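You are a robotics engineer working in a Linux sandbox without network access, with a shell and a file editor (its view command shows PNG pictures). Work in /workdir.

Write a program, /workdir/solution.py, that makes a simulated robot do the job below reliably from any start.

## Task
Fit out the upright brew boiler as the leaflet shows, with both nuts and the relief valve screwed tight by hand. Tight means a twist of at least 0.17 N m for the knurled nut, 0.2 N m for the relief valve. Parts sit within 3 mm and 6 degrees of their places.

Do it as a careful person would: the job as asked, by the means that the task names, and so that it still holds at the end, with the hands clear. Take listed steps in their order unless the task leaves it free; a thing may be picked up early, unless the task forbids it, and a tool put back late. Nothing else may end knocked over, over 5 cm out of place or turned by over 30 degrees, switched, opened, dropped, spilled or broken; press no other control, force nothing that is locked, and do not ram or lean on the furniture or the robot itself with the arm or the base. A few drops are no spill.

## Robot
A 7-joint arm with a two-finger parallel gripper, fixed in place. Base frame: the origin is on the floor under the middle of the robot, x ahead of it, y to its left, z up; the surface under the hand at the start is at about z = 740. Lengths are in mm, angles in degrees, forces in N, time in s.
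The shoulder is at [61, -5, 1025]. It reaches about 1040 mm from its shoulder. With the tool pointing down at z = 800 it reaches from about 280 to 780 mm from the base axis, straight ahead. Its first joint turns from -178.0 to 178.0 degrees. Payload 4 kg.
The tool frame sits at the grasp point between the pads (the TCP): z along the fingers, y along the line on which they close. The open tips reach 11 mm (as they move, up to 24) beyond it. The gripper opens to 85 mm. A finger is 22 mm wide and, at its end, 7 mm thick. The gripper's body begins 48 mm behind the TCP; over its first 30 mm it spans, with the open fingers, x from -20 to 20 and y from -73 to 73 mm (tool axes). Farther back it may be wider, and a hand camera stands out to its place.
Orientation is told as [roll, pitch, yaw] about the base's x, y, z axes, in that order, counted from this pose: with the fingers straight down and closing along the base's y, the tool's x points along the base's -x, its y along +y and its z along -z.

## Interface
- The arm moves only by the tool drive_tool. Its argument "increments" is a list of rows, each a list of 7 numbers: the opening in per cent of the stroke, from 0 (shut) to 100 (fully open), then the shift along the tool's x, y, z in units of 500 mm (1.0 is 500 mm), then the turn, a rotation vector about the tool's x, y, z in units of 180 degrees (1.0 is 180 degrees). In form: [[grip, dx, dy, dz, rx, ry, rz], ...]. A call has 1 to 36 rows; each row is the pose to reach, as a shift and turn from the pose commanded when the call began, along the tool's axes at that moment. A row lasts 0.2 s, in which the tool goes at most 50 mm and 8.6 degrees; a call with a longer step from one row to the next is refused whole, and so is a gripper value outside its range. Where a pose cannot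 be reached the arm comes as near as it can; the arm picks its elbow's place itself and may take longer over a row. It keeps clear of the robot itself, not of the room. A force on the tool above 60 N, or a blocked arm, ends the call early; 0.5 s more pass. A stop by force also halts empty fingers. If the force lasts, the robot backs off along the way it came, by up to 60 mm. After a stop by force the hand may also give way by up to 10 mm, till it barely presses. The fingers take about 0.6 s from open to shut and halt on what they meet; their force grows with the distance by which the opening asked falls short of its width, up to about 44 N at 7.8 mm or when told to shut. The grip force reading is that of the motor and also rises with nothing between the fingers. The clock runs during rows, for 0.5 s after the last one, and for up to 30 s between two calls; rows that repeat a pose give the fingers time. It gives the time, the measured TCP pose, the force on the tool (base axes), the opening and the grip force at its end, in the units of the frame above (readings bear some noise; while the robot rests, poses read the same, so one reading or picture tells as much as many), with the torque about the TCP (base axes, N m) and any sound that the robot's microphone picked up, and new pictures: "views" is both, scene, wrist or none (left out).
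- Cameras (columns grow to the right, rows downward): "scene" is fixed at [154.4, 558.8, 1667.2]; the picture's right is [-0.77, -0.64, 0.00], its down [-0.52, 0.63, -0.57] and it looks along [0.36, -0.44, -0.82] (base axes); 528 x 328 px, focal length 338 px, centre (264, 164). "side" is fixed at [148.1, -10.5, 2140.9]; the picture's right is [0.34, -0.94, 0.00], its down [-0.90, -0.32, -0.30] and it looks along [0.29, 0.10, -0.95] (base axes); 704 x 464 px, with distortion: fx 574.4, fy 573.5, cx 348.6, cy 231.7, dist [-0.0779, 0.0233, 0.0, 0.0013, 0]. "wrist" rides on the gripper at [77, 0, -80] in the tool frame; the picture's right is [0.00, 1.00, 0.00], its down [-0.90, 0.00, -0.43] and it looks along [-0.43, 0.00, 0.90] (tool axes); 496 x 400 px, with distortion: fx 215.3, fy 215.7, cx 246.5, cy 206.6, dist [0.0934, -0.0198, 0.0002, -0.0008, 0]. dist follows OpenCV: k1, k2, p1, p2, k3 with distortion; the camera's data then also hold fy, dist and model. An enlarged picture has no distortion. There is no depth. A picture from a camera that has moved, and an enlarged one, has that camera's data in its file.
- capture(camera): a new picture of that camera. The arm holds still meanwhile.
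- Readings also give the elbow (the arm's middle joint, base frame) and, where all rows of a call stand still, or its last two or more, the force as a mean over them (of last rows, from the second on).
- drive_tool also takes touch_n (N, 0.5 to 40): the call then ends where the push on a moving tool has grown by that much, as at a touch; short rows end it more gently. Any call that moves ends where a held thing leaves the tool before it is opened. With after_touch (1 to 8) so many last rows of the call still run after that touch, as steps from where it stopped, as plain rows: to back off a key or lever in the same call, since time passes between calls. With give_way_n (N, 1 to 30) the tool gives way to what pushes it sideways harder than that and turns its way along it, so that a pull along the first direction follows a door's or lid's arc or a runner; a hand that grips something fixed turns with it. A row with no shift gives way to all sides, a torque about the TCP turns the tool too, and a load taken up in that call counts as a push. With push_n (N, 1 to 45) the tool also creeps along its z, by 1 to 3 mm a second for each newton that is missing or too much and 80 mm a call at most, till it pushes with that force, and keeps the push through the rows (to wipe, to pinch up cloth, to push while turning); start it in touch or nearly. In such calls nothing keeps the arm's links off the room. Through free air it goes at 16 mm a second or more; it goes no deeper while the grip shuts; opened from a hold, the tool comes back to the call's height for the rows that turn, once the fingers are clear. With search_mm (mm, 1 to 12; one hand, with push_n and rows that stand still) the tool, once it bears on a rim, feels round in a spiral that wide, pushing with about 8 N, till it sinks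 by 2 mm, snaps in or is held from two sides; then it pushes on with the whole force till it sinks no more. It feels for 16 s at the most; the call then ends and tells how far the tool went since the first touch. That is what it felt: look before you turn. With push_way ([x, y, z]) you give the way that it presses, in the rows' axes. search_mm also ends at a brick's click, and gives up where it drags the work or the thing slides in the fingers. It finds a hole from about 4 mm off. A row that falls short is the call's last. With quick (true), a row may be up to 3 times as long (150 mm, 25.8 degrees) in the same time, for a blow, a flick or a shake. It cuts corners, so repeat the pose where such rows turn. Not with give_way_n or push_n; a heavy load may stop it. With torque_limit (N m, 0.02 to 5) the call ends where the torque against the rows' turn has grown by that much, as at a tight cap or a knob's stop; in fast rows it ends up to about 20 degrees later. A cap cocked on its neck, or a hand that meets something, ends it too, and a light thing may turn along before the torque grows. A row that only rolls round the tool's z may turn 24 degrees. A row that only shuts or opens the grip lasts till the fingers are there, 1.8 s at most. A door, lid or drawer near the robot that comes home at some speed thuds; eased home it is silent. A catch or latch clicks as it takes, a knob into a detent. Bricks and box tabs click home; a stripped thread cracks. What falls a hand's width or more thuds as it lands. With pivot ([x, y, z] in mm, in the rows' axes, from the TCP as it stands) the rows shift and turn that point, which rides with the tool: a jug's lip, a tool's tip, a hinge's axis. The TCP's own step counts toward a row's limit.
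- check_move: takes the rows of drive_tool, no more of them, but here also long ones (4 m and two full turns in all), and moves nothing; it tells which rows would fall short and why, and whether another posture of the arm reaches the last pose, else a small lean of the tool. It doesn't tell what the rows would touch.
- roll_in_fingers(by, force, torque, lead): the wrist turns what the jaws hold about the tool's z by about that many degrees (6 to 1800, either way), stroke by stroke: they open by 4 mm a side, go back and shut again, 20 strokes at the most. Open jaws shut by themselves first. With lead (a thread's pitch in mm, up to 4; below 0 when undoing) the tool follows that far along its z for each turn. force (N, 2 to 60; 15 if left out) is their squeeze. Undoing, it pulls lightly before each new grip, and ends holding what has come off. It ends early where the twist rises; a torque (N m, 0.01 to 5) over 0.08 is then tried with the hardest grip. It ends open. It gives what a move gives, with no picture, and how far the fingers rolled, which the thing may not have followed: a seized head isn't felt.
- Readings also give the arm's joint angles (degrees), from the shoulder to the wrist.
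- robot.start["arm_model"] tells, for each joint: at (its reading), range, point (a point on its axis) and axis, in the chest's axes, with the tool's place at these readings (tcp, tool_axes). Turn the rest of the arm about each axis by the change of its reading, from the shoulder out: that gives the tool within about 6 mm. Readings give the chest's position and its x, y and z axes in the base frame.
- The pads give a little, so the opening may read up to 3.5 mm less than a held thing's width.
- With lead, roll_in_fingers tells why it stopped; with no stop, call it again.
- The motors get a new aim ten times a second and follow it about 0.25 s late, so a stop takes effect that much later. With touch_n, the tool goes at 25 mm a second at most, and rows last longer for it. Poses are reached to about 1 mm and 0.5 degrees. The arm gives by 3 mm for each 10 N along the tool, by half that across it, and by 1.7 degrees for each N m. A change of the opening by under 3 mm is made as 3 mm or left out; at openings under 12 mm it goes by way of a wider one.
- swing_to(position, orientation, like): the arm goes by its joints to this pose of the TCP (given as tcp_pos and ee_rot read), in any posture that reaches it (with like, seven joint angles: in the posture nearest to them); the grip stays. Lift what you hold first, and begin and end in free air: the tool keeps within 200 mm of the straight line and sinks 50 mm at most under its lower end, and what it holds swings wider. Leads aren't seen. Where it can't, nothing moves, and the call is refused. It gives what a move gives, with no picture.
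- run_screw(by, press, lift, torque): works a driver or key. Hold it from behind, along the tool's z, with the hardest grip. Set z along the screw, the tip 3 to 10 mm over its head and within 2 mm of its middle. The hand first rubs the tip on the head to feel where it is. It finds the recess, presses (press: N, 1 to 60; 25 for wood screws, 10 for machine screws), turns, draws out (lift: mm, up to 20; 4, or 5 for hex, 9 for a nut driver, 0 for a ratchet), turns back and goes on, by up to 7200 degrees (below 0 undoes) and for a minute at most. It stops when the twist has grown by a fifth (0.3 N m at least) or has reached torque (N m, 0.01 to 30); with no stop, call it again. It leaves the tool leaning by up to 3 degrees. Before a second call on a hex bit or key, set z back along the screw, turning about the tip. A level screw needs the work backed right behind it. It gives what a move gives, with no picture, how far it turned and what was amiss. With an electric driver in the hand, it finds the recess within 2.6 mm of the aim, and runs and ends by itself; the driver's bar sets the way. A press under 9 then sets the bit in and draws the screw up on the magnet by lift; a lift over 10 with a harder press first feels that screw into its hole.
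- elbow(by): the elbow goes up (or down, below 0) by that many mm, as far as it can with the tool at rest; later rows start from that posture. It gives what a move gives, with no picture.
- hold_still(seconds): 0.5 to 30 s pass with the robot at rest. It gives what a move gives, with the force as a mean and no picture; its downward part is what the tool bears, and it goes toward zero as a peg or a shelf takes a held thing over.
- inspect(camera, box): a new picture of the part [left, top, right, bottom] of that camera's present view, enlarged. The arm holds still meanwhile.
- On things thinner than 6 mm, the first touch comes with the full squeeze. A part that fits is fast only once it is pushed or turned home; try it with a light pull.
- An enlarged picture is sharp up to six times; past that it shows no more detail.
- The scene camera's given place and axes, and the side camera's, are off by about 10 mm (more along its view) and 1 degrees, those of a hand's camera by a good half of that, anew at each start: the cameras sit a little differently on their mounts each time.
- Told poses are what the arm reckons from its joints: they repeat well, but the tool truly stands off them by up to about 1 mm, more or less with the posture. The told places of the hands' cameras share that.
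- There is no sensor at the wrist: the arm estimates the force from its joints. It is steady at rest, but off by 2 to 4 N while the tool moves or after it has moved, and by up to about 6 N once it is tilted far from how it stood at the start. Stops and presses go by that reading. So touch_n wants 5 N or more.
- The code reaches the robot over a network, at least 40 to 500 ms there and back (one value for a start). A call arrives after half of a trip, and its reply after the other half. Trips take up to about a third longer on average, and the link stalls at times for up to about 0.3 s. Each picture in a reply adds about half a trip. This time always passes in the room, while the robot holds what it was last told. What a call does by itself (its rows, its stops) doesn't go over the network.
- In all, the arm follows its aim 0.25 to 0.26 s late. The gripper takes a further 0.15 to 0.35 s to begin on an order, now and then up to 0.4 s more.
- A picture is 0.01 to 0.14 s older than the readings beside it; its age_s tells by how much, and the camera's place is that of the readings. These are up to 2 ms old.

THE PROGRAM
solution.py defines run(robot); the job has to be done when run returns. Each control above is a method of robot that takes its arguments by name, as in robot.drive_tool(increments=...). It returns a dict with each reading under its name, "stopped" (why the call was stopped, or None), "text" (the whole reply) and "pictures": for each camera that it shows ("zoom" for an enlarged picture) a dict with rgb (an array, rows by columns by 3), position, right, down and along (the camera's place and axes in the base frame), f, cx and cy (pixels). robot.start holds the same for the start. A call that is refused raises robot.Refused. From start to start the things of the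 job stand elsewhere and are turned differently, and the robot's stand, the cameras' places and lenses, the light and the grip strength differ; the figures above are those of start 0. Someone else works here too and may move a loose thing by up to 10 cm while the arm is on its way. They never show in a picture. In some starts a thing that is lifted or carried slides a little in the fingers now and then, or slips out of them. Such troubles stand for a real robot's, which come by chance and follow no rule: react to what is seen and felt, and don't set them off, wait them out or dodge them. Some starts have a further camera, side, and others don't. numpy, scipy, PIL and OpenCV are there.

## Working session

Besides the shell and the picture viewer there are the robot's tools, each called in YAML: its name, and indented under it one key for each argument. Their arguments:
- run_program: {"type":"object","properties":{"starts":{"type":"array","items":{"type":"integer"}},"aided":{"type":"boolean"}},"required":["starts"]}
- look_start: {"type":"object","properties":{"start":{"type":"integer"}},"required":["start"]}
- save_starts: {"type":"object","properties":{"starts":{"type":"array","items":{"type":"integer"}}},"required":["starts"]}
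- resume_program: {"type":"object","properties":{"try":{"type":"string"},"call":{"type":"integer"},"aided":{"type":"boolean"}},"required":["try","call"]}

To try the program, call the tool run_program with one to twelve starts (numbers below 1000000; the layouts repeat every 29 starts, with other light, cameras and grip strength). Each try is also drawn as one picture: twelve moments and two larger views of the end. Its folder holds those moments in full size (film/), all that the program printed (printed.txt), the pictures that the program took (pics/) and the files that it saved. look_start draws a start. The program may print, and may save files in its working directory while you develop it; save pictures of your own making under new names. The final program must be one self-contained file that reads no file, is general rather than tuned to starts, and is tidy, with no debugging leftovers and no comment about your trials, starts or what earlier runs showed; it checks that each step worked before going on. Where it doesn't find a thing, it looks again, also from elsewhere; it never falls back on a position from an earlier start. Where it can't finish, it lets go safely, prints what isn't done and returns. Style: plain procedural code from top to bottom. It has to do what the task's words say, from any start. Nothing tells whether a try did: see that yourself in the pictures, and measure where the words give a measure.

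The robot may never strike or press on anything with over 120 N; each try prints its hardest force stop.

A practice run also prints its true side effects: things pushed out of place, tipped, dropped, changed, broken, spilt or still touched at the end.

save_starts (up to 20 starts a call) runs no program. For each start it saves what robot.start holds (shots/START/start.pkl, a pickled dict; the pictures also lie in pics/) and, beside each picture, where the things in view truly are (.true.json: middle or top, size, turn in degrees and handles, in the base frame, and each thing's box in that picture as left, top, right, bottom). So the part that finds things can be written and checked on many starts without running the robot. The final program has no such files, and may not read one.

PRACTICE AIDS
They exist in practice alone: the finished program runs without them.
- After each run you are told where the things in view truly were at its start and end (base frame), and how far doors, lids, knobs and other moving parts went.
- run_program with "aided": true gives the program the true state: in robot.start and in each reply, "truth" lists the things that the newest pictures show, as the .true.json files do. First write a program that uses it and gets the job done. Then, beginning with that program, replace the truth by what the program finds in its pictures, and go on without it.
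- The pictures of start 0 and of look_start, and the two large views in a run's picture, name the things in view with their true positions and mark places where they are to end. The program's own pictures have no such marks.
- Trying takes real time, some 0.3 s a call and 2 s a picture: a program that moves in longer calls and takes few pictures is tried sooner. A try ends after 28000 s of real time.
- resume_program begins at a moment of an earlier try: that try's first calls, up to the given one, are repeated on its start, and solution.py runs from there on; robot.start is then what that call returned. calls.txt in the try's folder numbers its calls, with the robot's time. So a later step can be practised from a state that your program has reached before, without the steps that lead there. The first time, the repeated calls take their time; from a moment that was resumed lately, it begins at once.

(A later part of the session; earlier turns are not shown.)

```bash
cd /workdir && ls && ls dev src runs && wc -l src/* && cat dev/build.sh && cat src/2_arm.py
```

```text
dev
pics
runs
shots
solution.py
src
start0
tmp
dev:
b1.py
b2.py
b3.py
b4.py
b5.py
b6.py
b7.py
b8.py
build.sh
colours.py
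d1.py
d2.py
d3.py
e1.py
e2.py
e3.py
f1.py
f2.py
f3.py
f4.py
f5.py
fit0.py
h.py
hook_collect.py
hook_log.py
lg.sh
lib0.py
lib1.py
m0.py
mont.py
reach.py
sim0.py
t1.py
t2.py
t3.py
t4.py
t5.py
tl.sh
tw.py
v1.py
v2.py
v3.py
v4.py

runs:
002_start0
003_start0
004_start0
005_start7
006_start0
007_start0
008_start1
008_start14
008_start2
008_start9
009_start1
009_start17
009_start2
009_start5
010_start1
010_start17
010_start2
010_start5
011_start0
011_start1
011_start17
011_start2
011_start3
011_start5
012_start0
012_start10
012_start11
012_start14
012_start15
012_start19
012_start8
012_start9
013_start8
014_start8
015_start0
015_start11
015_start15
015_start19
015_start6
015_start9
016_start19

src:
1_shapes.py
2_arm.py
3_camera.py
4_survey.py
5_handling.py
  251 src/1_shapes.py
  251 src/2_arm.py
  255 src/3_camera.py
  288 src/4_survey.py
  423 src/5_handling.py
 1468 total
#!/bin/bash
# build.sh [out] [hook]
cd /workdir; out=${1:-solution.py}; cat src/*.py $2 > $out
# ---------------------------------------------------------------- the hand and the arm

SHOULDER = np.array([60.0, 0.0, 1025.0])
UPPER_ARM, FOREARM, HAND = 420.8, 314.4, 309.5
NEAREST, FARTHEST = 258.0, 725.0
STROKE, PAD = 85.0, 6.7


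def tip_reach(gap):
    """How far the finger tips reach beyond the TCP at an opening."""
    return float(np.interp(gap, (0, 14.5, 25.1, 38.3, 55.1, 68.3, 85.1), (24.1, 24.2, 23.8, 22.6, 20, 16.9, 11)))


def pad_points(gap):
    tip = tip_reach(gap)
    return np.array([(x, side * y, tip - back) for side in (-1, 1) for y in (gap / 2, gap / 2 + PAD)
                     for x in np.linspace(-11, 11, 7) for back in (0, 3, 7, 12, 18, 25, 32, 38)])


def hand_balls(gap):
    """Centres and radii of balls that cover the hand, its camera and the wrist, in the tool's frame."""
    tip, half = tip_reach(gap), gap / 2
    balls = [(*point, 0) for point in pad_points(gap)]
    for side in (-1, 1):
        balls += [(x, side * (half + out), tip - back, radius) for x in (-4, 4)
                  for out, back, radius in ((8.5, 13, 4.5), (9.5, 20, 5.5), (11, 28, 7), (13, 37, 9))]
        balls += [(x, side * y, z, 13) for x in (-8, 8) for y, z in (
            (half + 18, tip - 50), (half / 2 + 34, tip / 2 - 52), (half / 3 + 46, -68), (half / 2 + 16, -50), (15, -62),
            (38, -70), (45, -88))]
    balls += [(0, 0, -95, 40), (0, 0, -125, 42), (87, 0, -98, 30), (55, 0, -115, 22)]
    balls += [(58, y, -170, 28) for y in (-28, 0, 28)] + [(0, 0, z, 49) for z in range(-160, -320, -30)]
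    balls = np.array(balls, float)
    return balls[:, :3], balls[:, 3]


def fingers(gap):
    """The fingers as a thing that hides parts from the camera."""
    tip, half = tip_reach(gap), gap / 2
    return SimpleNamespace(bodies=[
        prism(rectangle(-x, x, *sorted((side * (half - 0.6), side * (half + out)))), -90, tip - back)
        for side in (-1, 1) for x, out, back in ((12, 8, 0), (10, 16, 8), (16, 45, 34))]
        + [prism(rectangle(-22, 22, -50, 50), -90, -46)])


def pads(gap):
    """The pads' faces toward the camera, as a model in the tool's frame."""
    end = tip_reach(gap) - 2.9
    return shape([prism(rectangle(10.99, 11, *sorted((side * (gap / 2 + 1.45), side * (gap / 2 + 6.65)))), end - 33.9, end)
                  for side in (-1, 1)], 0.3)


def forearm_frame(wrist):
    """With the elbow up: the elbow's place and axes there, z toward the wrist and y level."""
    reach = norm(wrist - SHOULDER)
    rise = np.degrees(np.arcsin((wrist - SHOULDER)[2] / reach))
    drop = np.degrees(np.arccos(np.clip((FOREARM ** 2 + reach ** 2 - UPPER_ARM ** 2) / (2 * FOREARM * reach), -1, 1)))
    return frame(wrist, (0, 0, heading(wrist))) @ lean(90 - rise + drop) @ up(-FOREARM)


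def posture(pose):
    """The arm at a tool pose: reach, elbow, wrist and the last three joint angles."""
    wrist = pose[:3, 3] - HAND * pose[:3, 2]
    forearm = forearm_frame(wrist)
    local = forearm[:3, :3].T @ pose[:3, :3]
    swivel, bend, roll = np.degrees([np.arctan2(local[1, 2], local[0, 2]), np.arccos(np.clip(local[2, 2], -1, 1)),
                                     np.arctan2(local[2, 1], local[2, 0])])
    return SimpleNamespace(reach=norm(wrist - SHOULDER), elbow=forearm[:3, 3], wrist=wrist, swivel=swivel, bend=bend,
                           roll=roll)


def pose_at(wrist, swivel, bend, roll):
    return forearm_frame(wrist) @ up(FOREARM) @ spin(swivel) @ lean(bend) @ spin(180 - roll) @ up(HAND)


def strain(pose):
    """How near the arm is to its limits at a tool pose: 0 at ease, infinite where it should not go."""
    arm = posture(pose)
    shares = np.array([(arm.reach - 690) / (FARTHEST - 690), (300 - arm.reach) / (300 - NEAREST),
                       (abs(arm.swivel) - 70) / 45, (30 - arm.bend) / 21, (arm.bend - 98) / 14,
                       (abs(arm.roll) - 130) / 32])
    return np.inf if shares.max() > 1.001 else (np.maximum(shares, 0) ** 2).sum()


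def surroundings(*without):
    """The things on the bench as (shape, pose), but for those named."""
    return [thing for name, thing in state.things.items() if name not in without]


def clearance(pose, gap, things, limit=40.0):
    """How far the hand and the forearm are from the bench and the things at a tool pose."""
    centres, radii = hand_balls(gap)
    arm = posture(pose)
    points = np.r_[place(pose, centres), np.linspace(arm.wrist, arm.elbow, 7)]
    radii = np.r_[radii, np.full(7, 52.0)]
    return distance(things, points, radii, min(limit, (points[:, 2] - radii).min() - TABLE))


def load_clearance(pose, things):
    """The same for the held part."""
    if not state.held:
        return np.inf
    model, grip = state.held
    points = place(pose @ grip, np.r_[model.corners, model.skin, model.edges[::8, :3]])
    return distance(things, points, 0, points[:, 2].min() - TABLE)


def tool():
    """The measured tool pose."""
    pose = frame(state.reading["tcp_pos"])
    pose[:3, :3] = Rotation.from_euler("xyz", state.reading["ee_rot"], degrees=True).as_matrix()
    return pose @ DOWN


def drive(poses, opening=None, **limits):
    """Go through tool poses, a row each. True if a limit that was asked for ended the move."""
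    state.opening = state.opening if opening is None else float(np.clip(opening, 0, STROKE))
    for first in range(0, len(poses), 36):
        steps = [inv(tool()) @ pose for pose in poses[first:first + 36]]
        rows = [[100 * state.opening / STROKE, *(step[:3, 3] / 500).tolist(), *(turn_of(step) / 180).tolist()]
                for step in steps]
        try:
            state.reading = state.robot.drive_tool(increments=rows, **limits)
        except state.robot.Refused as refusal:
            raise Trouble(f"a move was refused: {refusal}") from None
        stopped = state.reading["stopped"]
        if state.held and state.reading["finger_gap"] < max(state.width - 2.4, (state.width + state.opening) / 2):
            state.held = None
            raise Trouble("the part left the fingers")
        if stopped and limits and "asked" in stopped:
            return True
        if stopped or "out of reach" in state.reading["text"]:
            raise Trouble(stopped or "a pose was out of reach")
    return False


def grip(opening):
    drive([tool()], opening)


def between(start, goal, step, turn=7.5):
    """Poses on the straight way from one to the other."""
    change = inv(start) @ goal
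    count = max(1, int(np.ceil(max(norm(change[:3, 3]) / step, norm(turn_of(change)) / turn))))
    return [start @ frame(change[:3, 3] * k / count, turn_of(change) * k / count) for k in range(1, count + 1)]


def glide(goal, step=20.0, **limits):
    return drive(between(tool(), goal, step), **limits)


def settle(goal):
    """Come to rest at a pose, as near as the arm can."""
    for _ in range(3):
        if norm(tool()[:3, 3] - goal[:3, 3]) < 0.8 and norm(turn_of(inv(tool()) @ goal)) < 0.7:
            break
        drive(between(tool(), goal, 15) + [goal])


def heading(point):
    """The direction from the shoulder to a point."""
    return np.degrees(np.arctan2(point[1] - SHOULDER[1], point[0] - SHOULDER[0]))


def within_reach(pose):
    """The pose, moved level toward or away from the robot as far as the arm needs."""
    wrist = pose[:3, 3] - HAND * pose[:3, 2] - SHOULDER
    level = norm(wrist[:2])
    bounds = np.sqrt(np.maximum(np.array([NEAREST, FARTHEST]) ** 2 - wrist[2] ** 2, 1))
    return frame(np.r_[wrist[:2] * (np.clip(level, *bounds) / level - 1), 0]) @ pose


def leaned_to_reach(pose, pivot, most):
    """The pose, leaned about a point toward the robot by the few degrees that the arm may need."""
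    axis = place(spin(heading(pivot)), (0, -1, 0))
    for angle in np.arange(0, most + 0.1, 0.25):
        leaned = frame(pivot, angle * axis) @ frame(-pivot) @ pose
        if norm(leaned[:3, 3] - HAND * leaned[:3, 2] - SHOULDER) <= FARTHEST:
            break
    return leaned


def carry_over(start, goal):
    """Poses from start to goal on which the wrist goes straight and its joints turn evenly."""
    first, last = [np.r_[arm.wrist, arm.swivel, arm.bend, arm.roll] for arm in (posture(start), posture(goal))]

    def poses(count):
        return [within_reach(pose_at(row[:3], *row[3:])) for row in np.linspace(first, last, count + 1)]

    coarse = poses(12)
    steps = [inv(one) @ other for one, other in zip(coarse, coarse[1:])]
    return poses(int(np.ceil(12 * max(max(norm(step[:3, 3]) / 38, norm(turn_of(step)) / 7.4, 0.01) for step in steps))))[1:]


def followable(path):
    """Whether the wrist's joints stay in range along a path, without a flip."""
    angles = np.array([(arm.swivel, arm.bend, arm.roll) for arm in map(posture, path)])
    return (abs(angles) <= np.maximum((140, 114, 168), abs(angles[0]) + 3)).all() and abs(np.diff(angles, axis=0)).max() < 35


def rise(height):
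    drive([within_reach(pose) for pose in between(tool(), up(height) @ tool(), 12)])


def draw_back(length):
    drive([within_reach(pose) for pose in between(tool(), tool() @ up(-length), 15)])


def route(goal, margin):
    """The lowest way to a tool pose (back, up, across, down) that stays clear of everything, or None."""
    start, things, gap = tool(), surroundings(), state.reading["finger_gap"]

    def room(pose):
        return min(clearance(pose, gap, things, margin), load_clearance(pose, things))

    ends = [(pose[:3, 3], room(pose) - 2) for pose in (start, goal)]
    for back, height in product((0, 40, 80), [0, *np.arange(min(start[2, 3], goal[2, 3]) + 30, 1130, 30)]):
        out = start @ up(-back)
        tops = [within_reach(up(max(0, height - pose[2, 3])) @ pose) for pose in (out, goal)]
        path = between(start, out, 30) + between(out, tops[0], 30) + carry_over(*tops) + between(tops[1], goal, 30)
        path = [within_reach(pose) for pose in path[:-1]] + [goal]
        path = [pose for pose, last in zip(path, [start] + path) if not np.allclose(pose, last, atol=1e-3)] or [goal]
        if followable([start] + path) and all(
                room(pose) >= min([margin] + [least + 0.2 * norm(pose[:3, 3] - end) for end, least in ends])
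                for last, row in zip([start] + path, path) for pose in between(last, row, 20, 8.5)):
            return [pose for last, row in zip([start] + path, path) for pose in between(last, row, 45, 8.2)]
    return None


def travel(goal):
    path = route(goal, 22) or route(goal, 10)
    if path is None:
        raise Trouble("no clear way for the hand")
    drive(path + [goal])


def unwind():
    """Swing high over the bench into the posture, elbow up, that all planning assumes."""
    for (x, y), yaw in product(((450, 100), (420, -60), (400, 250), (500, 0)), (-90, -50, -130, 90, 180)):
        goal = frame((x, y, 1080), (0, 0, yaw)) @ DOWN
        arm = posture(goal)
        like = [heading((x, y)), 20, 0, 80, 0, arm.bend, arm.roll]
        try:
            state.reading = state.robot.swing_to(position=[x, y, 1080], orientation=[0, 0, yaw],
                                                 like=[float(angle) for angle in like])
        except state.robot.Refused:
            continue
        joints = state.reading["joint angles"]
        if joints[1] > 0 and abs(joints[2]) < 60 and abs(joints[4]) < 60:
            return
```

```bash
cd /workdir && cat src/1_shapes.py src/3_camera.py
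```

```text
"""Fit out the brew boiler: gasket, heating element, two nuts, probe, washer and relief valve.

Everything is found with the hand's camera. Each thing is modelled as a stack of prisms; its colour gives a
rough pose and its edges an exact one. The same models keep the hand clear of the things on the bench.
Poses are 4 x 4 matrices in the base frame, lengths are in mm and angles in degrees.
"""
from itertools import product
from types import SimpleNamespace

import cv2
import numpy as np
from numpy.linalg import inv, norm
from scipy.spatial.transform import Rotation

state = SimpleNamespace()


class Trouble(Exception):
    """A step did not go as planned."""


# ---------------------------------------------------------------- poses

def frame(shift=(0, 0, 0), turn=(0, 0, 0)):
    pose = np.eye(4)
    pose[:3, :3], pose[:3, 3] = cv2.Rodrigues(np.radians(turn))[0], shift
    return pose


def up(height):
    return frame((0, 0, height))


def spin(angle):
    return frame(turn=(0, 0, angle))


def lean(angle):
    return frame(turn=(0, angle, 0))


def place(pose, points):
    """Points of a pose's own frame (or of a stack of poses) in the outer frame."""
    return np.asarray(points, float) @ np.swapaxes(pose[..., :3, :3], -1, -2) + (
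        pose[:3, 3] if pose.ndim == 2 else pose[:, None, :3, 3])


def nudge(pose, step, about=(0, 0, 0)):
    """The pose shifted by step[:3] and turned by step[3:] about its own point, both along the outer axes."""
    pivot = place(pose, about)
    return frame(pivot + step[:3], step[3:6]) @ frame(-pivot) @ pose


def turn_of(pose):
    return Rotation.from_matrix(pose[:3, :3]).as_rotvec(degrees=True)


def yaw_of(pose):
    return np.degrees(np.arctan2(pose[1, 0] - pose[0, 1], pose[0, 0] + pose[1, 1]))


def tilt_of(pose):
    return np.degrees(np.arccos(np.clip(pose[2, 2], -1, 1)))


def wrap(angle, period=360):
    return (angle + period / 2) % period - period / 2


DOWN = lean(180)
TABLE = 740.0


# ---------------------------------------------------------------- shapes

def circle(radius, x=0, y=0, corners=32):
    angles = np.arange(corners) * 2 * np.pi / corners
    return np.c_[x + radius * np.cos(angles), y + radius * np.sin(angles)]


def rectangle(x0, x1, y0, y1):
    return np.array([[x0, y0], [x1, y0], [x1, y1], [x0, y1]], float)


def lozenge(middle, end, reach, x=0):
    """The flange's outline: the hull of a large circle and two small ones at y = +-reach."""
    a = np.arcsin((middle - end) / reach)
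    flank, tip = np.linspace(-a, a, 5), np.linspace(a, np.pi - a, 9)
    half = np.r_[middle * np.c_[np.cos(flank), np.sin(flank)], end * np.c_[np.cos(tip), np.sin(tip)] + (0, reach)]
    return np.r_[half, -half] + (x, 0)


def prism(outline, low, high, edges="top foot side", colour=None, bore=0):
    """A convex upright prism. "edges" names those that show in pictures; a "hole" is only its two rims."""
    along = np.roll(outline, -1, 0) - outline
    sides = np.c_[along[:, 1], -along[:, 0], np.zeros(len(along))] / norm(along, axis=1)[:, None]
    middle = np.r_[outline.mean(0), (low + high) / 2]
    return SimpleNamespace(
        outline=outline, low=low, high=high, edges=edges, colour=colour, bore=bore, middle=middle,
        radius=np.hypot(norm(outline - middle[:2], axis=1).max(), (high - low) / 2),
        normals=np.r_[sides, [[0, 0, 1], [0, 0, -1]]], offsets=np.r_[(sides[:, :2] * outline).sum(1), high, -low])


def edge_samples(solid, step):
    """Rows of point, direction, the two faces' normals and whether the edge shows off the silhouette."""
    lines, count = [], len(solid.outline)
    for i, corner in enumerate(solid.outline):
        following, side = solid.outline[(i + 1) % count], solid.normals[i]
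        for name, z, cap in (("top", solid.high, solid.normals[-2]), ("foot", solid.low, solid.normals[-1])):
            if solid.edges == "hole" or name in solid.edges:
                lines.append((np.r_[corner, z], np.r_[following, z], cap, cap if solid.edges == "hole" else side, 1))
        if "side" in solid.edges:
            lines.append((np.r_[corner, solid.low], np.r_[corner, solid.high], side, solid.normals[:count][i - 1],
                          count <= 6))
    rows = []
    for start, end, one, other, crease in lines:
        n = max(1, round(norm(end - start) / step))
        rows += [np.r_[start + (end - start) * (k + 0.5) / n, (end - start) / norm(end - start), one, other, crease]
                 for k in range(n)]
    return rows


def skin_samples(solid, inset=1.0):
    """Points just under a prism's surface: in any picture they fall on the thing."""
    ring = solid.outline[::max(1, len(solid.outline) // 10)] - solid.middle[:2]
    radii = norm(ring, axis=1)[:, None]
    rings = [ring * (1 - inset / radii)] + ([ring / radii * (solid.bore + inset)] if solid.bore else [])
    half = max(0.0, (solid.high - solid.low) / 2 - inset)
    levels = np.linspace(-half, half, 1 + int(np.ceil(half / 10))) if half > 1 else [0]
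    return [np.r_[point, z] + solid.middle for ring in rings for point in ring for z in levels]


def shape(solids, step=1.5, marks=(), **facts):
    """A model made of prisms. "marks" are further (points, colour) that tell it from other things."""
    bodies = [solid for solid in solids if solid.edges != "hole"]
    marks = [(skin_samples(solid), solid.colour) for solid in bodies if solid.colour] + list(marks)
    palette = sorted({colour for _, colour in marks})
    corners = np.array([np.r_[point, z] for solid in bodies for point in solid.outline[::1 + len(solid.outline) // 16]
                        for z in (solid.low, solid.high)])
    middle = (corners.min(0) + corners.max(0)) / 2
    return SimpleNamespace(
        solids=solids, bodies=bodies, corners=corners, middle=middle, radius=norm(corners - middle, axis=1).max(),
        edges=np.array([row for solid in solids for row in edge_samples(solid, step)]), palette=palette,
        skin=np.array([point for points, _ in marks for point in points]).reshape(-1, 3),
        colours=[palette.index(colour) for points, colour in marks for _ in points], **facts)


def raised(outline, height):
    return np.c_[outline, np.full(len(outline), height)]


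# The boiler's frame is on the bench under its middle, with x toward the valve's nipple.
PORT_X, STUD_Y, NIPPLE_X = -22.1, 36.0, 40.9
FLANGE_TOP, STUD_TOP, BOSS_TOP, NIPPLE_TOP = 126.0, 153.0, 127.0, 141.5
BOILER = shape([
    prism(rectangle(-84.5, 84.5, -69.5, 69.5), 0, 3.5, "top"),
    prism(circle(65.07, corners=48), 3.5, 117.7, "top"),
    prism(circle(63), 110, 120, ""),
    prism(lozenge(26.72, 12.75, 35.2, PORT_X), 120, FLANGE_TOP, "top"),
    prism(circle(20.17, PORT_X), 120, FLANGE_TOP, "hole"),
    prism(circle(2.8, PORT_X, STUD_Y, 16), FLANGE_TOP, 151.6, "top side"),
    prism(circle(2.8, PORT_X, -STUD_Y, 16), FLANGE_TOP, 151.6, "top side"),
    prism(circle(13.6, NIPPLE_X, corners=6), 120, BOSS_TOP, "top", "brass"),
    prism(circle(5.15, NIPPLE_X, corners=24), BOSS_TOP, 141, "top", "brass")], 2.0,
    marks=[(raised(circle(60, corners=16), 118), "steel"), (raised(rectangle(-78, 78, -63, 63), 3), "steel"),
           (raised(circle(73, corners=16), 118), "bench"), (raised(rectangle(-92, 92, -62, 62), 0), "bench"),
           (raised(rectangle(-77, 77, -77, 77), 0), "bench")])

# A part's frame is at the middle of its lowest face when fitted. It looks the same after a turn of "period".
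GASKET = shape([
    prism(lozenge(27, 12.4, 36), 0.4, 2.5, "top foot", "green", bore=19.5),
    prism(circle(18.7), 0.4, 2.5, "hole"),
    prism(circle(3.4, 0, STUD_Y, 16), 0.4, 2.5, "hole"),
    prism(circle(3.4, 0, -STUD_Y, 16), 0.4, 2.5, "hole")],
    colour="green", anchor=(0, 0, 1), period=180, reversible=True, tilts=(0, 20), level=4)
ELEMENT = shape([
    prism(circle(15, corners=20), 0, 70, "", "copper"),
    prism(circle(12, corners=12), 70, 86, ""),
    prism(lozenge(26.9, 12.5, 35.9), 86.2, 94.8, "top foot", "brass"),
    prism(circle(4.4, corners=16), 94.7, 94.8, "hole"),
    prism(circle(4.3, 0, STUD_Y, 16), 86.2, 94.8, "hole"),
    prism(circle(4.3, 0, -STUD_Y, 16), 86.2, 94.8, "hole"),
    prism(circle(4.5, 18, 0, 16), 94.8, 100.5),
    prism(circle(4.5, -18, 0, 16), 94.8, 100.5),
    prism(rectangle(17.5, 18.5, -3, 3), 100.5, 108, ""),
    prism(rectangle(-18.5, -17.5, -3, 3), 100.5, 108, "")], 2.0,
    colour="brass", anchor=(0, 0, 91), period=180, reversible=False, tilts=(0, 60, 83, 105, 165), level=3)
NUT = shape([
    prism(circle(12), 0, 12, colour="brass"),
    prism(circle(3.45, corners=16), 0, 12, "hole")], 1.0,
    colour="brass", anchor=(0, 0, 6), period=0, reversible=True, tilts=(0, 30, 60, 90), level=8)
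PROBE = shape([
    prism(circle(2.8, corners=12), 0, 44, "side"),
    prism(circle(7.9, corners=6), 44, 50, "top foot side", "brass"),
    prism(circle(6.93, corners=16), 50, 69.6, "top side", "blue")], 1.0,
    colour="blue", anchor=(0, 0, 60), period=60, reversible=False, tilts=(0, 60, 85), level=3)
WASHER = shape([
    prism(circle(12), 0.5, 1.7, "top foot", "copper", bore=7),
    prism(circle(6.9), 0.5, 1.7, "hole")], 1.0,
    colour="copper", anchor=(0, 0, 1), period=0, reversible=True, tilts=(0, 25), level=6)
VALVE = shape([
    prism(circle(14.5, corners=6), 0, 19.8, colour="brass"),
    prism(circle(11.5), 19.8, 43.9, "top side", "brass"),
    prism(circle(8.6, corners=24), 43.9, 49.7, "top side", "red")], 1.0,
    colour="brass", anchor=(0, 0, 21), period=60, reversible=False, tilts=(0, 75, 93, 110, 180), level=5)

PARTS = {"gasket": GASKET, "heating element": ELEMENT, "first nut": NUT, "second nut": NUT, "thermostat probe": PROBE,
         "copper washer": WASHER, "relief valve": VALVE}

# A kitting board carries either a tube and the probe's holder, or the ribs for the gasket and the washer.
SLAB = [prism(rectangle(-85, 85, -95, 95), 3, 7.3, "top foot"), prism(rectangle(-85, 85, -95, 95), 0, 8, "")]
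HOLDERS = [prism(circle(21, 45, 45), 8, 100, "top side"), prism(circle(17, 45, 45), 8, 100, "hole"),
           prism(circle(8.7, -50, 45, 16), 8, 56, "side")]
RIBS = [prism(rectangle(-49, -41, 0, 90), 8, 16, "top"), prism(rectangle(19, 61, 33, 47), 8, 16, "top")]
BOARD = shape(SLAB, 5.0)
BOARD_KINDS = [(shape(SLAB + extras, 5.0), shape(extras, 2.0)) for extras in (HOLDERS, RIBS)]

# The leaflet's own frame lies in its face: x along its lower edge, y up the slope.
LEAFLET = shape([prism(rectangle(-210, 210, 0, 323), -3, 0, "top")], 12.0)
LEAFLET_SLOPE = frame(turn=(55, 0, 0))


def distance(things, points, radii=0.0, limit=40.0):
    """The least clearance of balls from the things, given as (shape, pose); at most "limit"."""
    radii = np.broadcast_to(radii, len(points))
    least = limit
    for model, pose in things:
        local = place(inv(pose), points)
        for solid in model.bodies:
            near = norm(local - solid.middle, axis=1) - radii < solid.radius + least
            if near.any():
                outside = local[near] @ solid.normals.T - solid.offsets
                side, cap = outside[:, :-2].max(1), outside[:, -2:].max(1)
                gaps = np.where((side > 0) & (cap > 0), np.hypot(side, cap), np.maximum(side, cap))
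                least = min(least, (gaps - radii[near]).min())
    return least


def hidden(things, points, eye):
    """Which points the things hide from an eye."""
    covered = np.zeros(len(points), bool)
    for model, pose in things:
        local, local_eye = place(inv(pose), points), place(inv(pose), eye)
        for solid in model.bodies:
            room = solid.offsets - 0.2 - local @ solid.normals.T
            rate = (local_eye - local) @ solid.normals.T
            where = room / np.where(abs(rate) < 1e-9, 1e-9, rate)
            covered |= np.where(rate <= -1e-9, where, 0).max(1) < np.where(rate > -1e-9, where, 1).min(1)
    return covered


# ---------------------------------------------------------------- pictures

# Each colour's range of hue and least saturation, in the plane of log(R / G) and log(G / B).
HUES = {"red": (-20, 18, 0.3), "copper": (18, 54, 0.13), "brass": (50, 132, 0.27), "green": (135, 162.5, 0.22),
        "bench": (162.5, 192, 0.16), "blue": (200, 275, 0.35)}
BACKDROP = ("bench", "steel")
BENCH_TINT = np.array([-0.38, 0.07])


def told_mount(lens):
    """Where the camera is said to sit on the hand."""
    axes = Rotation.from_matrix(np.transpose([lens["right"], lens["down"], lens["along"]]))
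    return inv(tool()) @ frame(lens["position"], axes.as_rotvec(degrees=True))


def snap(box):
    """An undistorted picture of a part of the hand camera's view, with the tool pose that it was taken at."""
    state.reading = {**state.reading, **state.robot.inspect(camera="wrist", box=[float(edge) for edge in box])}
    shot, pose, gap = state.reading["pictures"]["zoom"], tool(), state.reading["finger_gap"]
    rgb = np.asarray(shot["rgb"], np.float32)
    smooth = np.log(cv2.GaussianBlur(rgb, (0, 0), 0.8) + 8)
    return SimpleNamespace(
        rgb=rgb, logs=cv2.GaussianBlur(np.log(rgb + 25), (0, 0), 0.8), tint=smooth[..., :2] - smooth[..., 1:],
        f=shot["f"], centre=np.array([shot["cx"], shot["cy"]]) - 0.5, size=np.array(rgb.shape[1::-1]), tool=pose, gap=gap,
        hand=[(fingers(gap), pose)] + ([(state.held[0], pose @ state.held[1])] if state.held else []))


def snap_at(point, radius):
    """A picture that just holds a ball around a point."""
    lens = state.lens
    size = np.array(lens["rgb"].shape[1::-1])
    local = place(inv(tool() @ state.camera), point)
    slope = local[:2] / max(local[2], 1)
    middle = (lens["cx"], lens["cy"]) + lens["f"] * slope * (1 + lens["dist"][0] * min(slope @ slope, 1))
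    half = size * np.clip(lens["f"] * radius / max(local[2], 1) / size[1], 1 / 12, 1 / 2)
    middle = np.clip(middle, half, size - half)
    return snap(np.r_[middle - half, middle + half])


def eye_of(picture):
    return picture.tool @ state.camera


def pixels(picture, points):
    local = place(inv(eye_of(picture)), points)
    return local[..., :2] / np.maximum(local[..., 2:], 1) * picture.f + picture.centre


def in_frame(picture, spots, border=4):
    return ((spots > border) & (spots < picture.size - 1 - border)).all(-1)


def outline_mask(picture, things, grow=1):
    """The pixels that the things cover."""
    mask = np.zeros(picture.size[::-1], np.uint8)
    for model, pose in things:
        for solid in model.bodies:
            corners = [np.r_[point, z] for point in solid.outline for z in (solid.low, solid.high)]
            spots = np.clip(pixels(picture, place(pose, corners)), -4000, 4000)
            cv2.fillConvexPoly(mask, cv2.convexHull(spots.round().astype(np.int32)), 1)
    return cv2.dilate(mask, np.ones((grow, grow), np.uint8)) > 0


def balance_colours(pictures):
    """Take the camera's colour cast from the green of the bench."""
    tints = np.concatenate([picture.tint[(picture.tint[..., 0] < -0.2) & (abs(picture.tint[..., 1] - 0.13) < 0.15)]
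                            for picture in pictures])
    state.cast = np.median(tints, axis=0) - BENCH_TINT if len(tints) else np.zeros(2)


def sort_colours(picture):
    """Give a picture a mask for each colour, and one of the pixels that the hand leaves free."""
    red, yellow = np.moveaxis(picture.tint - state.cast, 2, 0)
    hue, saturation = (np.degrees(np.arctan2(yellow, red)) + 40) % 360 - 40, np.hypot(red, yellow)
    picture.free = ~outline_mask(picture, picture.hand)
    lit = picture.rgb.max(2) > 22
    picture.masks = {colour: lit & (hue > low) & (hue < high) & (saturation > least)
                     for colour, (low, high, least) in HUES.items()}
    picture.masks["pale"] = (saturation < 0.14) & (picture.rgb[..., 1] > 60)
    picture.masks["steel"] = ~picture.masks["bench"] & ~picture.masks["brass"]
    return picture


def sample(picture, image, spots):
    """An image's values at spots of a picture, and at which of them the view is free."""
    columns, rows = np.moveaxis(np.clip(spots.round(), 0, picture.size - 1).astype(int), -1, 0)
    return image[rows, columns], in_frame(picture, spots, 1) & picture.free[rows, columns]


def look_up(picture, image, points):
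    return sample(picture, image, pixels(picture, points))


def zoom_at(picture, point):
    """Pixels to a millimetre."""
    return picture.f / norm(point - eye_of(picture)[:3, 3])


# ---------------------------------------------------------------- rough poses from colours

def views_of(model, point, pictures, things=()):
    """The pictures that show a point, made ready to look for a model there.

    What stands in front is masked. Blurred layers tell how well each pixel suits each of the model's colours
    (it may hide parts of itself) and, last, any of them.
    """
    views = []
    for picture in pictures:
        zoom = zoom_at(picture, point)
        if not in_frame(picture, pixels(picture, point), 0):
            continue
        own = np.any([picture.masks[colour] for colour in model.palette if colour not in BACKDROP], axis=0)
        own = cv2.morphologyEx(own.astype(np.uint8), cv2.MORPH_CLOSE, np.ones((2 * int(2 * zoom) + 1,) * 2, np.uint8))
        layers = np.dstack([np.maximum(picture.masks[colour], 0.8 * own * (colour not in BACKDROP))
                            for colour in model.palette] + [own]).astype(np.float32)
        in_front = [(SimpleNamespace(bodies=[solid]), pose) for other, pose in things for solid in other.bodies
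                    if pose[2, 3] + solid.high > point[2] + 10 and zoom_at(picture, place(pose, solid.middle)) > zoom]
        view = SimpleNamespace(**vars(picture), layers=[cv2.GaussianBlur(layers, (0, 0), blur * zoom) for blur in (2, 0.8)])
        view.free = picture.free & ~outline_mask(picture, in_front)
        views.append(view)
    return views


def cover(model, poses, views, sharp):
    """For a stack of poses, how well a model fills patches of its colours in the views (0 to 1)."""
    points, ways = place(poses, model.skin), circle(1, corners=16)
    inside, outside = np.zeros((2, len(poses)))
    skin_count, rim_count = 0.1 * len(model.skin), 1.0
    for view in views:
        spots = pixels(view, points)
        values, shown = sample(view, view.layers[sharp], spots)
        inside += (values[:, np.arange(len(model.skin)), model.colours] * shown).sum(1)
        skin_count += shown.sum(1)
        middles = spots.mean(1, keepdims=True)
        extents = ((spots - middles) @ ways.T).max(1) + 1.5 + 2.5 * zoom_at(view, points[0, 0])
        values, shown = sample(view, view.layers[sharp], middles + extents[..., None] * ways)
        outside += ((1 - values[..., -1]) * shown).sum(1)
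        rim_count += shown.sum(1)
    return inside / skin_count * outside / rim_count


def best_cover(model, poses, views, spread):
    """The pose that suits the colours best: one of those given, bettered by ever smaller random steps."""
    random, score = np.random.default_rng(0), 0
    for scale in (1, 0.8, 0.6, 0.5, 0.4, 0.3, 0.2, 0.15, 0.1):
        scores = cover(model, poses, views, scale < 0.5)
        best, score = poses[np.argsort(-scores)[:6]], scores.max()
        parents = best[random.integers(len(best), size=120)]
        steps = random.normal(size=(120, 6)) * spread * scale * (random.random((120, 6)) < 0.6)
        children = parents.copy()
        children[:, :3, :3] = Rotation.from_rotvec(steps[:, 3:], degrees=True).as_matrix() @ parents[:, :3, :3]
        children[:, :3, 3] += steps[:, :3] + (parents - children)[:, :3, :3] @ model.middle
        poses = np.r_[best, children]
    return poses[0], score


def colour_spots(colour, pictures, things=()):
    """Places over the bench where several pictures agree on a patch of a colour, the surest first."""
    filled, rays, heights = [], [], TABLE + np.arange(0, 180, 4)
    for picture in pictures:
        mask = cv2.morphologyEx(picture.masks[colour].astype(np.uint8), cv2.MORPH_OPEN, np.ones((2, 2), np.uint8))
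        image = np.zeros(mask.shape, np.float32)
        for contour in cv2.findContours(mask, cv2.RETR_EXTERNAL, cv2.CHAIN_APPROX_SIMPLE)[0]:
            hull = cv2.convexHull(contour)
            moments, eye = cv2.moments(hull), eye_of(picture)
            if 30 < moments["m00"] * ((eye[2, 3] - TABLE) / picture.f) ** 2 < 12000:
                cv2.fillConvexPoly(image, hull, 1)
                slope = (np.array([moments["m10"], moments["m01"]]) / moments["m00"] - picture.centre) / picture.f
                way = eye[:3, :3] @ np.r_[slope, 1]
                rays.append(eye[:3, 3] + np.outer((heights - eye[2, 3]) / way[2], way))
        filled.append(cv2.GaussianBlur(image, (0, 0), 4))
    if not rays:
        return []
    rays, votes, count = np.array(rays), 0, 0.7
    for picture, image in zip(pictures, filled):
        values, shown = look_up(picture, image, rays)
        shown &= ~hidden(things, rays.reshape(-1, 3), eye_of(picture)[:3, 3]).reshape(shown.shape)
        votes, count = votes + values * shown, count + shown
    scores, spots = votes / count, []
    for k in np.argsort(-scores.max(1)):
        point = rays[k, scores[k].argmax()]
        if scores[k].max() > 0.1 and on_bench(point, -15) and all(norm(point - other) > 12 for other in spots):
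            spots.append(point)
    return spots


def on_bench(point, slack=0.0):
    return cv2.pointPolygonTest(state.bench, (float(point[0]), float(point[1])), True) > -slack


# ---------------------------------------------------------------- exact poses from edges

def edge_offsets(picture, spots, normals, reach):
    """How far along its normal the nearest clear edge lies from each spot, and how clear it is."""
    steps = np.arange(-2 * reach - 2, 2 * reach + 3) / 2
    profile = 0
    for aside in (-1.5, 0, 1.5):
        line = (spots + aside * normals[:, ::-1] * (-1, 1))[:, None] + steps[:, None] * normals[:, None]
        profile = profile + cv2.remap(picture.logs, line.astype(np.float32), None, cv2.INTER_LINEAR,
                                      borderMode=cv2.BORDER_REPLICATE) / 3
    slope = norm(profile[:, 2:] - profile[:, :-2], axis=2)
    before, here, after, steps = slope[:, :-2], slope[:, 1:-1], slope[:, 2:], steps[2:-2]
    merit = (here >= after) * (here > before) * here ** 2 / (here ** 2 + 0.08 ** 2) * np.exp(-1.4 * (steps / reach) ** 2)
    best = np.arange(len(spots)), merit.argmax(1)
    fraction = (before[best] - after[best]) / np.minimum(before[best] - 2 * here[best] + after[best], -1e-9) / 2
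    return (steps[best[1]] + np.clip(fraction, -0.5, 0.5) / 2,
            (merit[best] > 0) * here[best] ** 2 / (here[best] ** 2 + 0.05 ** 2))


def edge_rows(model, pose, picture, things, reach):
    """For each edge point in view: its offset in pixels, its weight, and the offset's rates of change
    with the model's pose (as for nudge) and with the camera's mount."""
    eye = eye_of(picture)
    sight = place(inv(pose), eye[:3, 3]) - model.edges[:, :3]
    one, other = (sight * model.edges[:, 6:9]).sum(1) > 0, (sight * model.edges[:, 9:12]).sum(1) > 0
    edges = model.edges[(one != other) | (one & (model.edges[:, 12] > 0))]
    points = place(pose, edges[:, :3])
    shown = in_frame(picture, pixels(picture, points))
    shown[shown] = ~hidden([(model, pose), *things], points[shown], eye[:3, 3])
    if not shown.any():
        return np.zeros((0, 14))
    points, spots = points[shown], pixels(picture, points[shown])
    along = pixels(picture, points + 0.01 * edges[shown, 3:6] @ pose[:3, :3].T) - spots
    normals = along[:, ::-1] * (1, -1) / (norm(along, axis=1)[:, None] + 1e-12)
    local = place(inv(eye), points)
    rate = np.c_[normals, -(normals * local[:, :2]).sum(1) / local[:, 2]] * picture.f / local[:, 2:]
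    outer = rate @ eye[:3, :3].T
    return np.c_[np.transpose(edge_offsets(picture, spots, normals, reach)),
                 outer, np.radians(np.cross(points - place(pose, model.middle), outer)),
                 -rate, -np.radians(np.cross(local, rate))]


def fit(model, pose, pictures, spread, reach=10, things=(), mount=(0.001,) * 6, pad_pictures=()):
    """Lay a model's edges on those of the pictures; return its pose and the share of them that is found.

    "spread" is how far the pose may be off (shifts, turns), "mount" the same for the camera on the hand.
    """
    things = [(other, where) for other, where in things
              if norm(place(where, other.middle) - place(pose, model.middle)) < other.radius + model.radius + 120]
    stiffness, moved = 1 / np.r_[spread, mount] ** 2, np.zeros(12)
    for pixel_reach in [int(r) for r in np.geomspace(reach, 2, 7).round()] + [2, 2]:
        rows = [edge_rows(model, pose, picture, picture.hand + things, pixel_reach)
                for picture in pictures]
        rows += [edge_rows(pads(picture.gap), picture.tool, picture, [], pixel_reach) * np.r_[1, 3, [0] * 6, [1] * 6]
                 for picture in pad_pictures]
        rows = np.concatenate(rows + [np.zeros((0, 14))])
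        offsets, clear, rates, step = rows[:, 0], rows[:, 1], rows[:, 2:], np.zeros(12)
        for _ in range(6):
            weighted = rates.T * clear / (1 + ((offsets - rates @ step) / (0.35 * pixel_reach)) ** 2) ** 2 / 4
            step = np.linalg.solve(weighted @ rates + np.diag(stiffness), weighted @ offsets - stiffness * moved)
        pose, moved = nudge(pose, step[:6], model.middle), moved + step
        state.camera = state.camera @ frame(*step[6:].reshape(2, 3) * (mount[0] > 0.01))
    return pose, (np.minimum(clear, 1) * (abs(offsets - rates @ step) < 1.2)).sum() / max(len(rows), 20)
```

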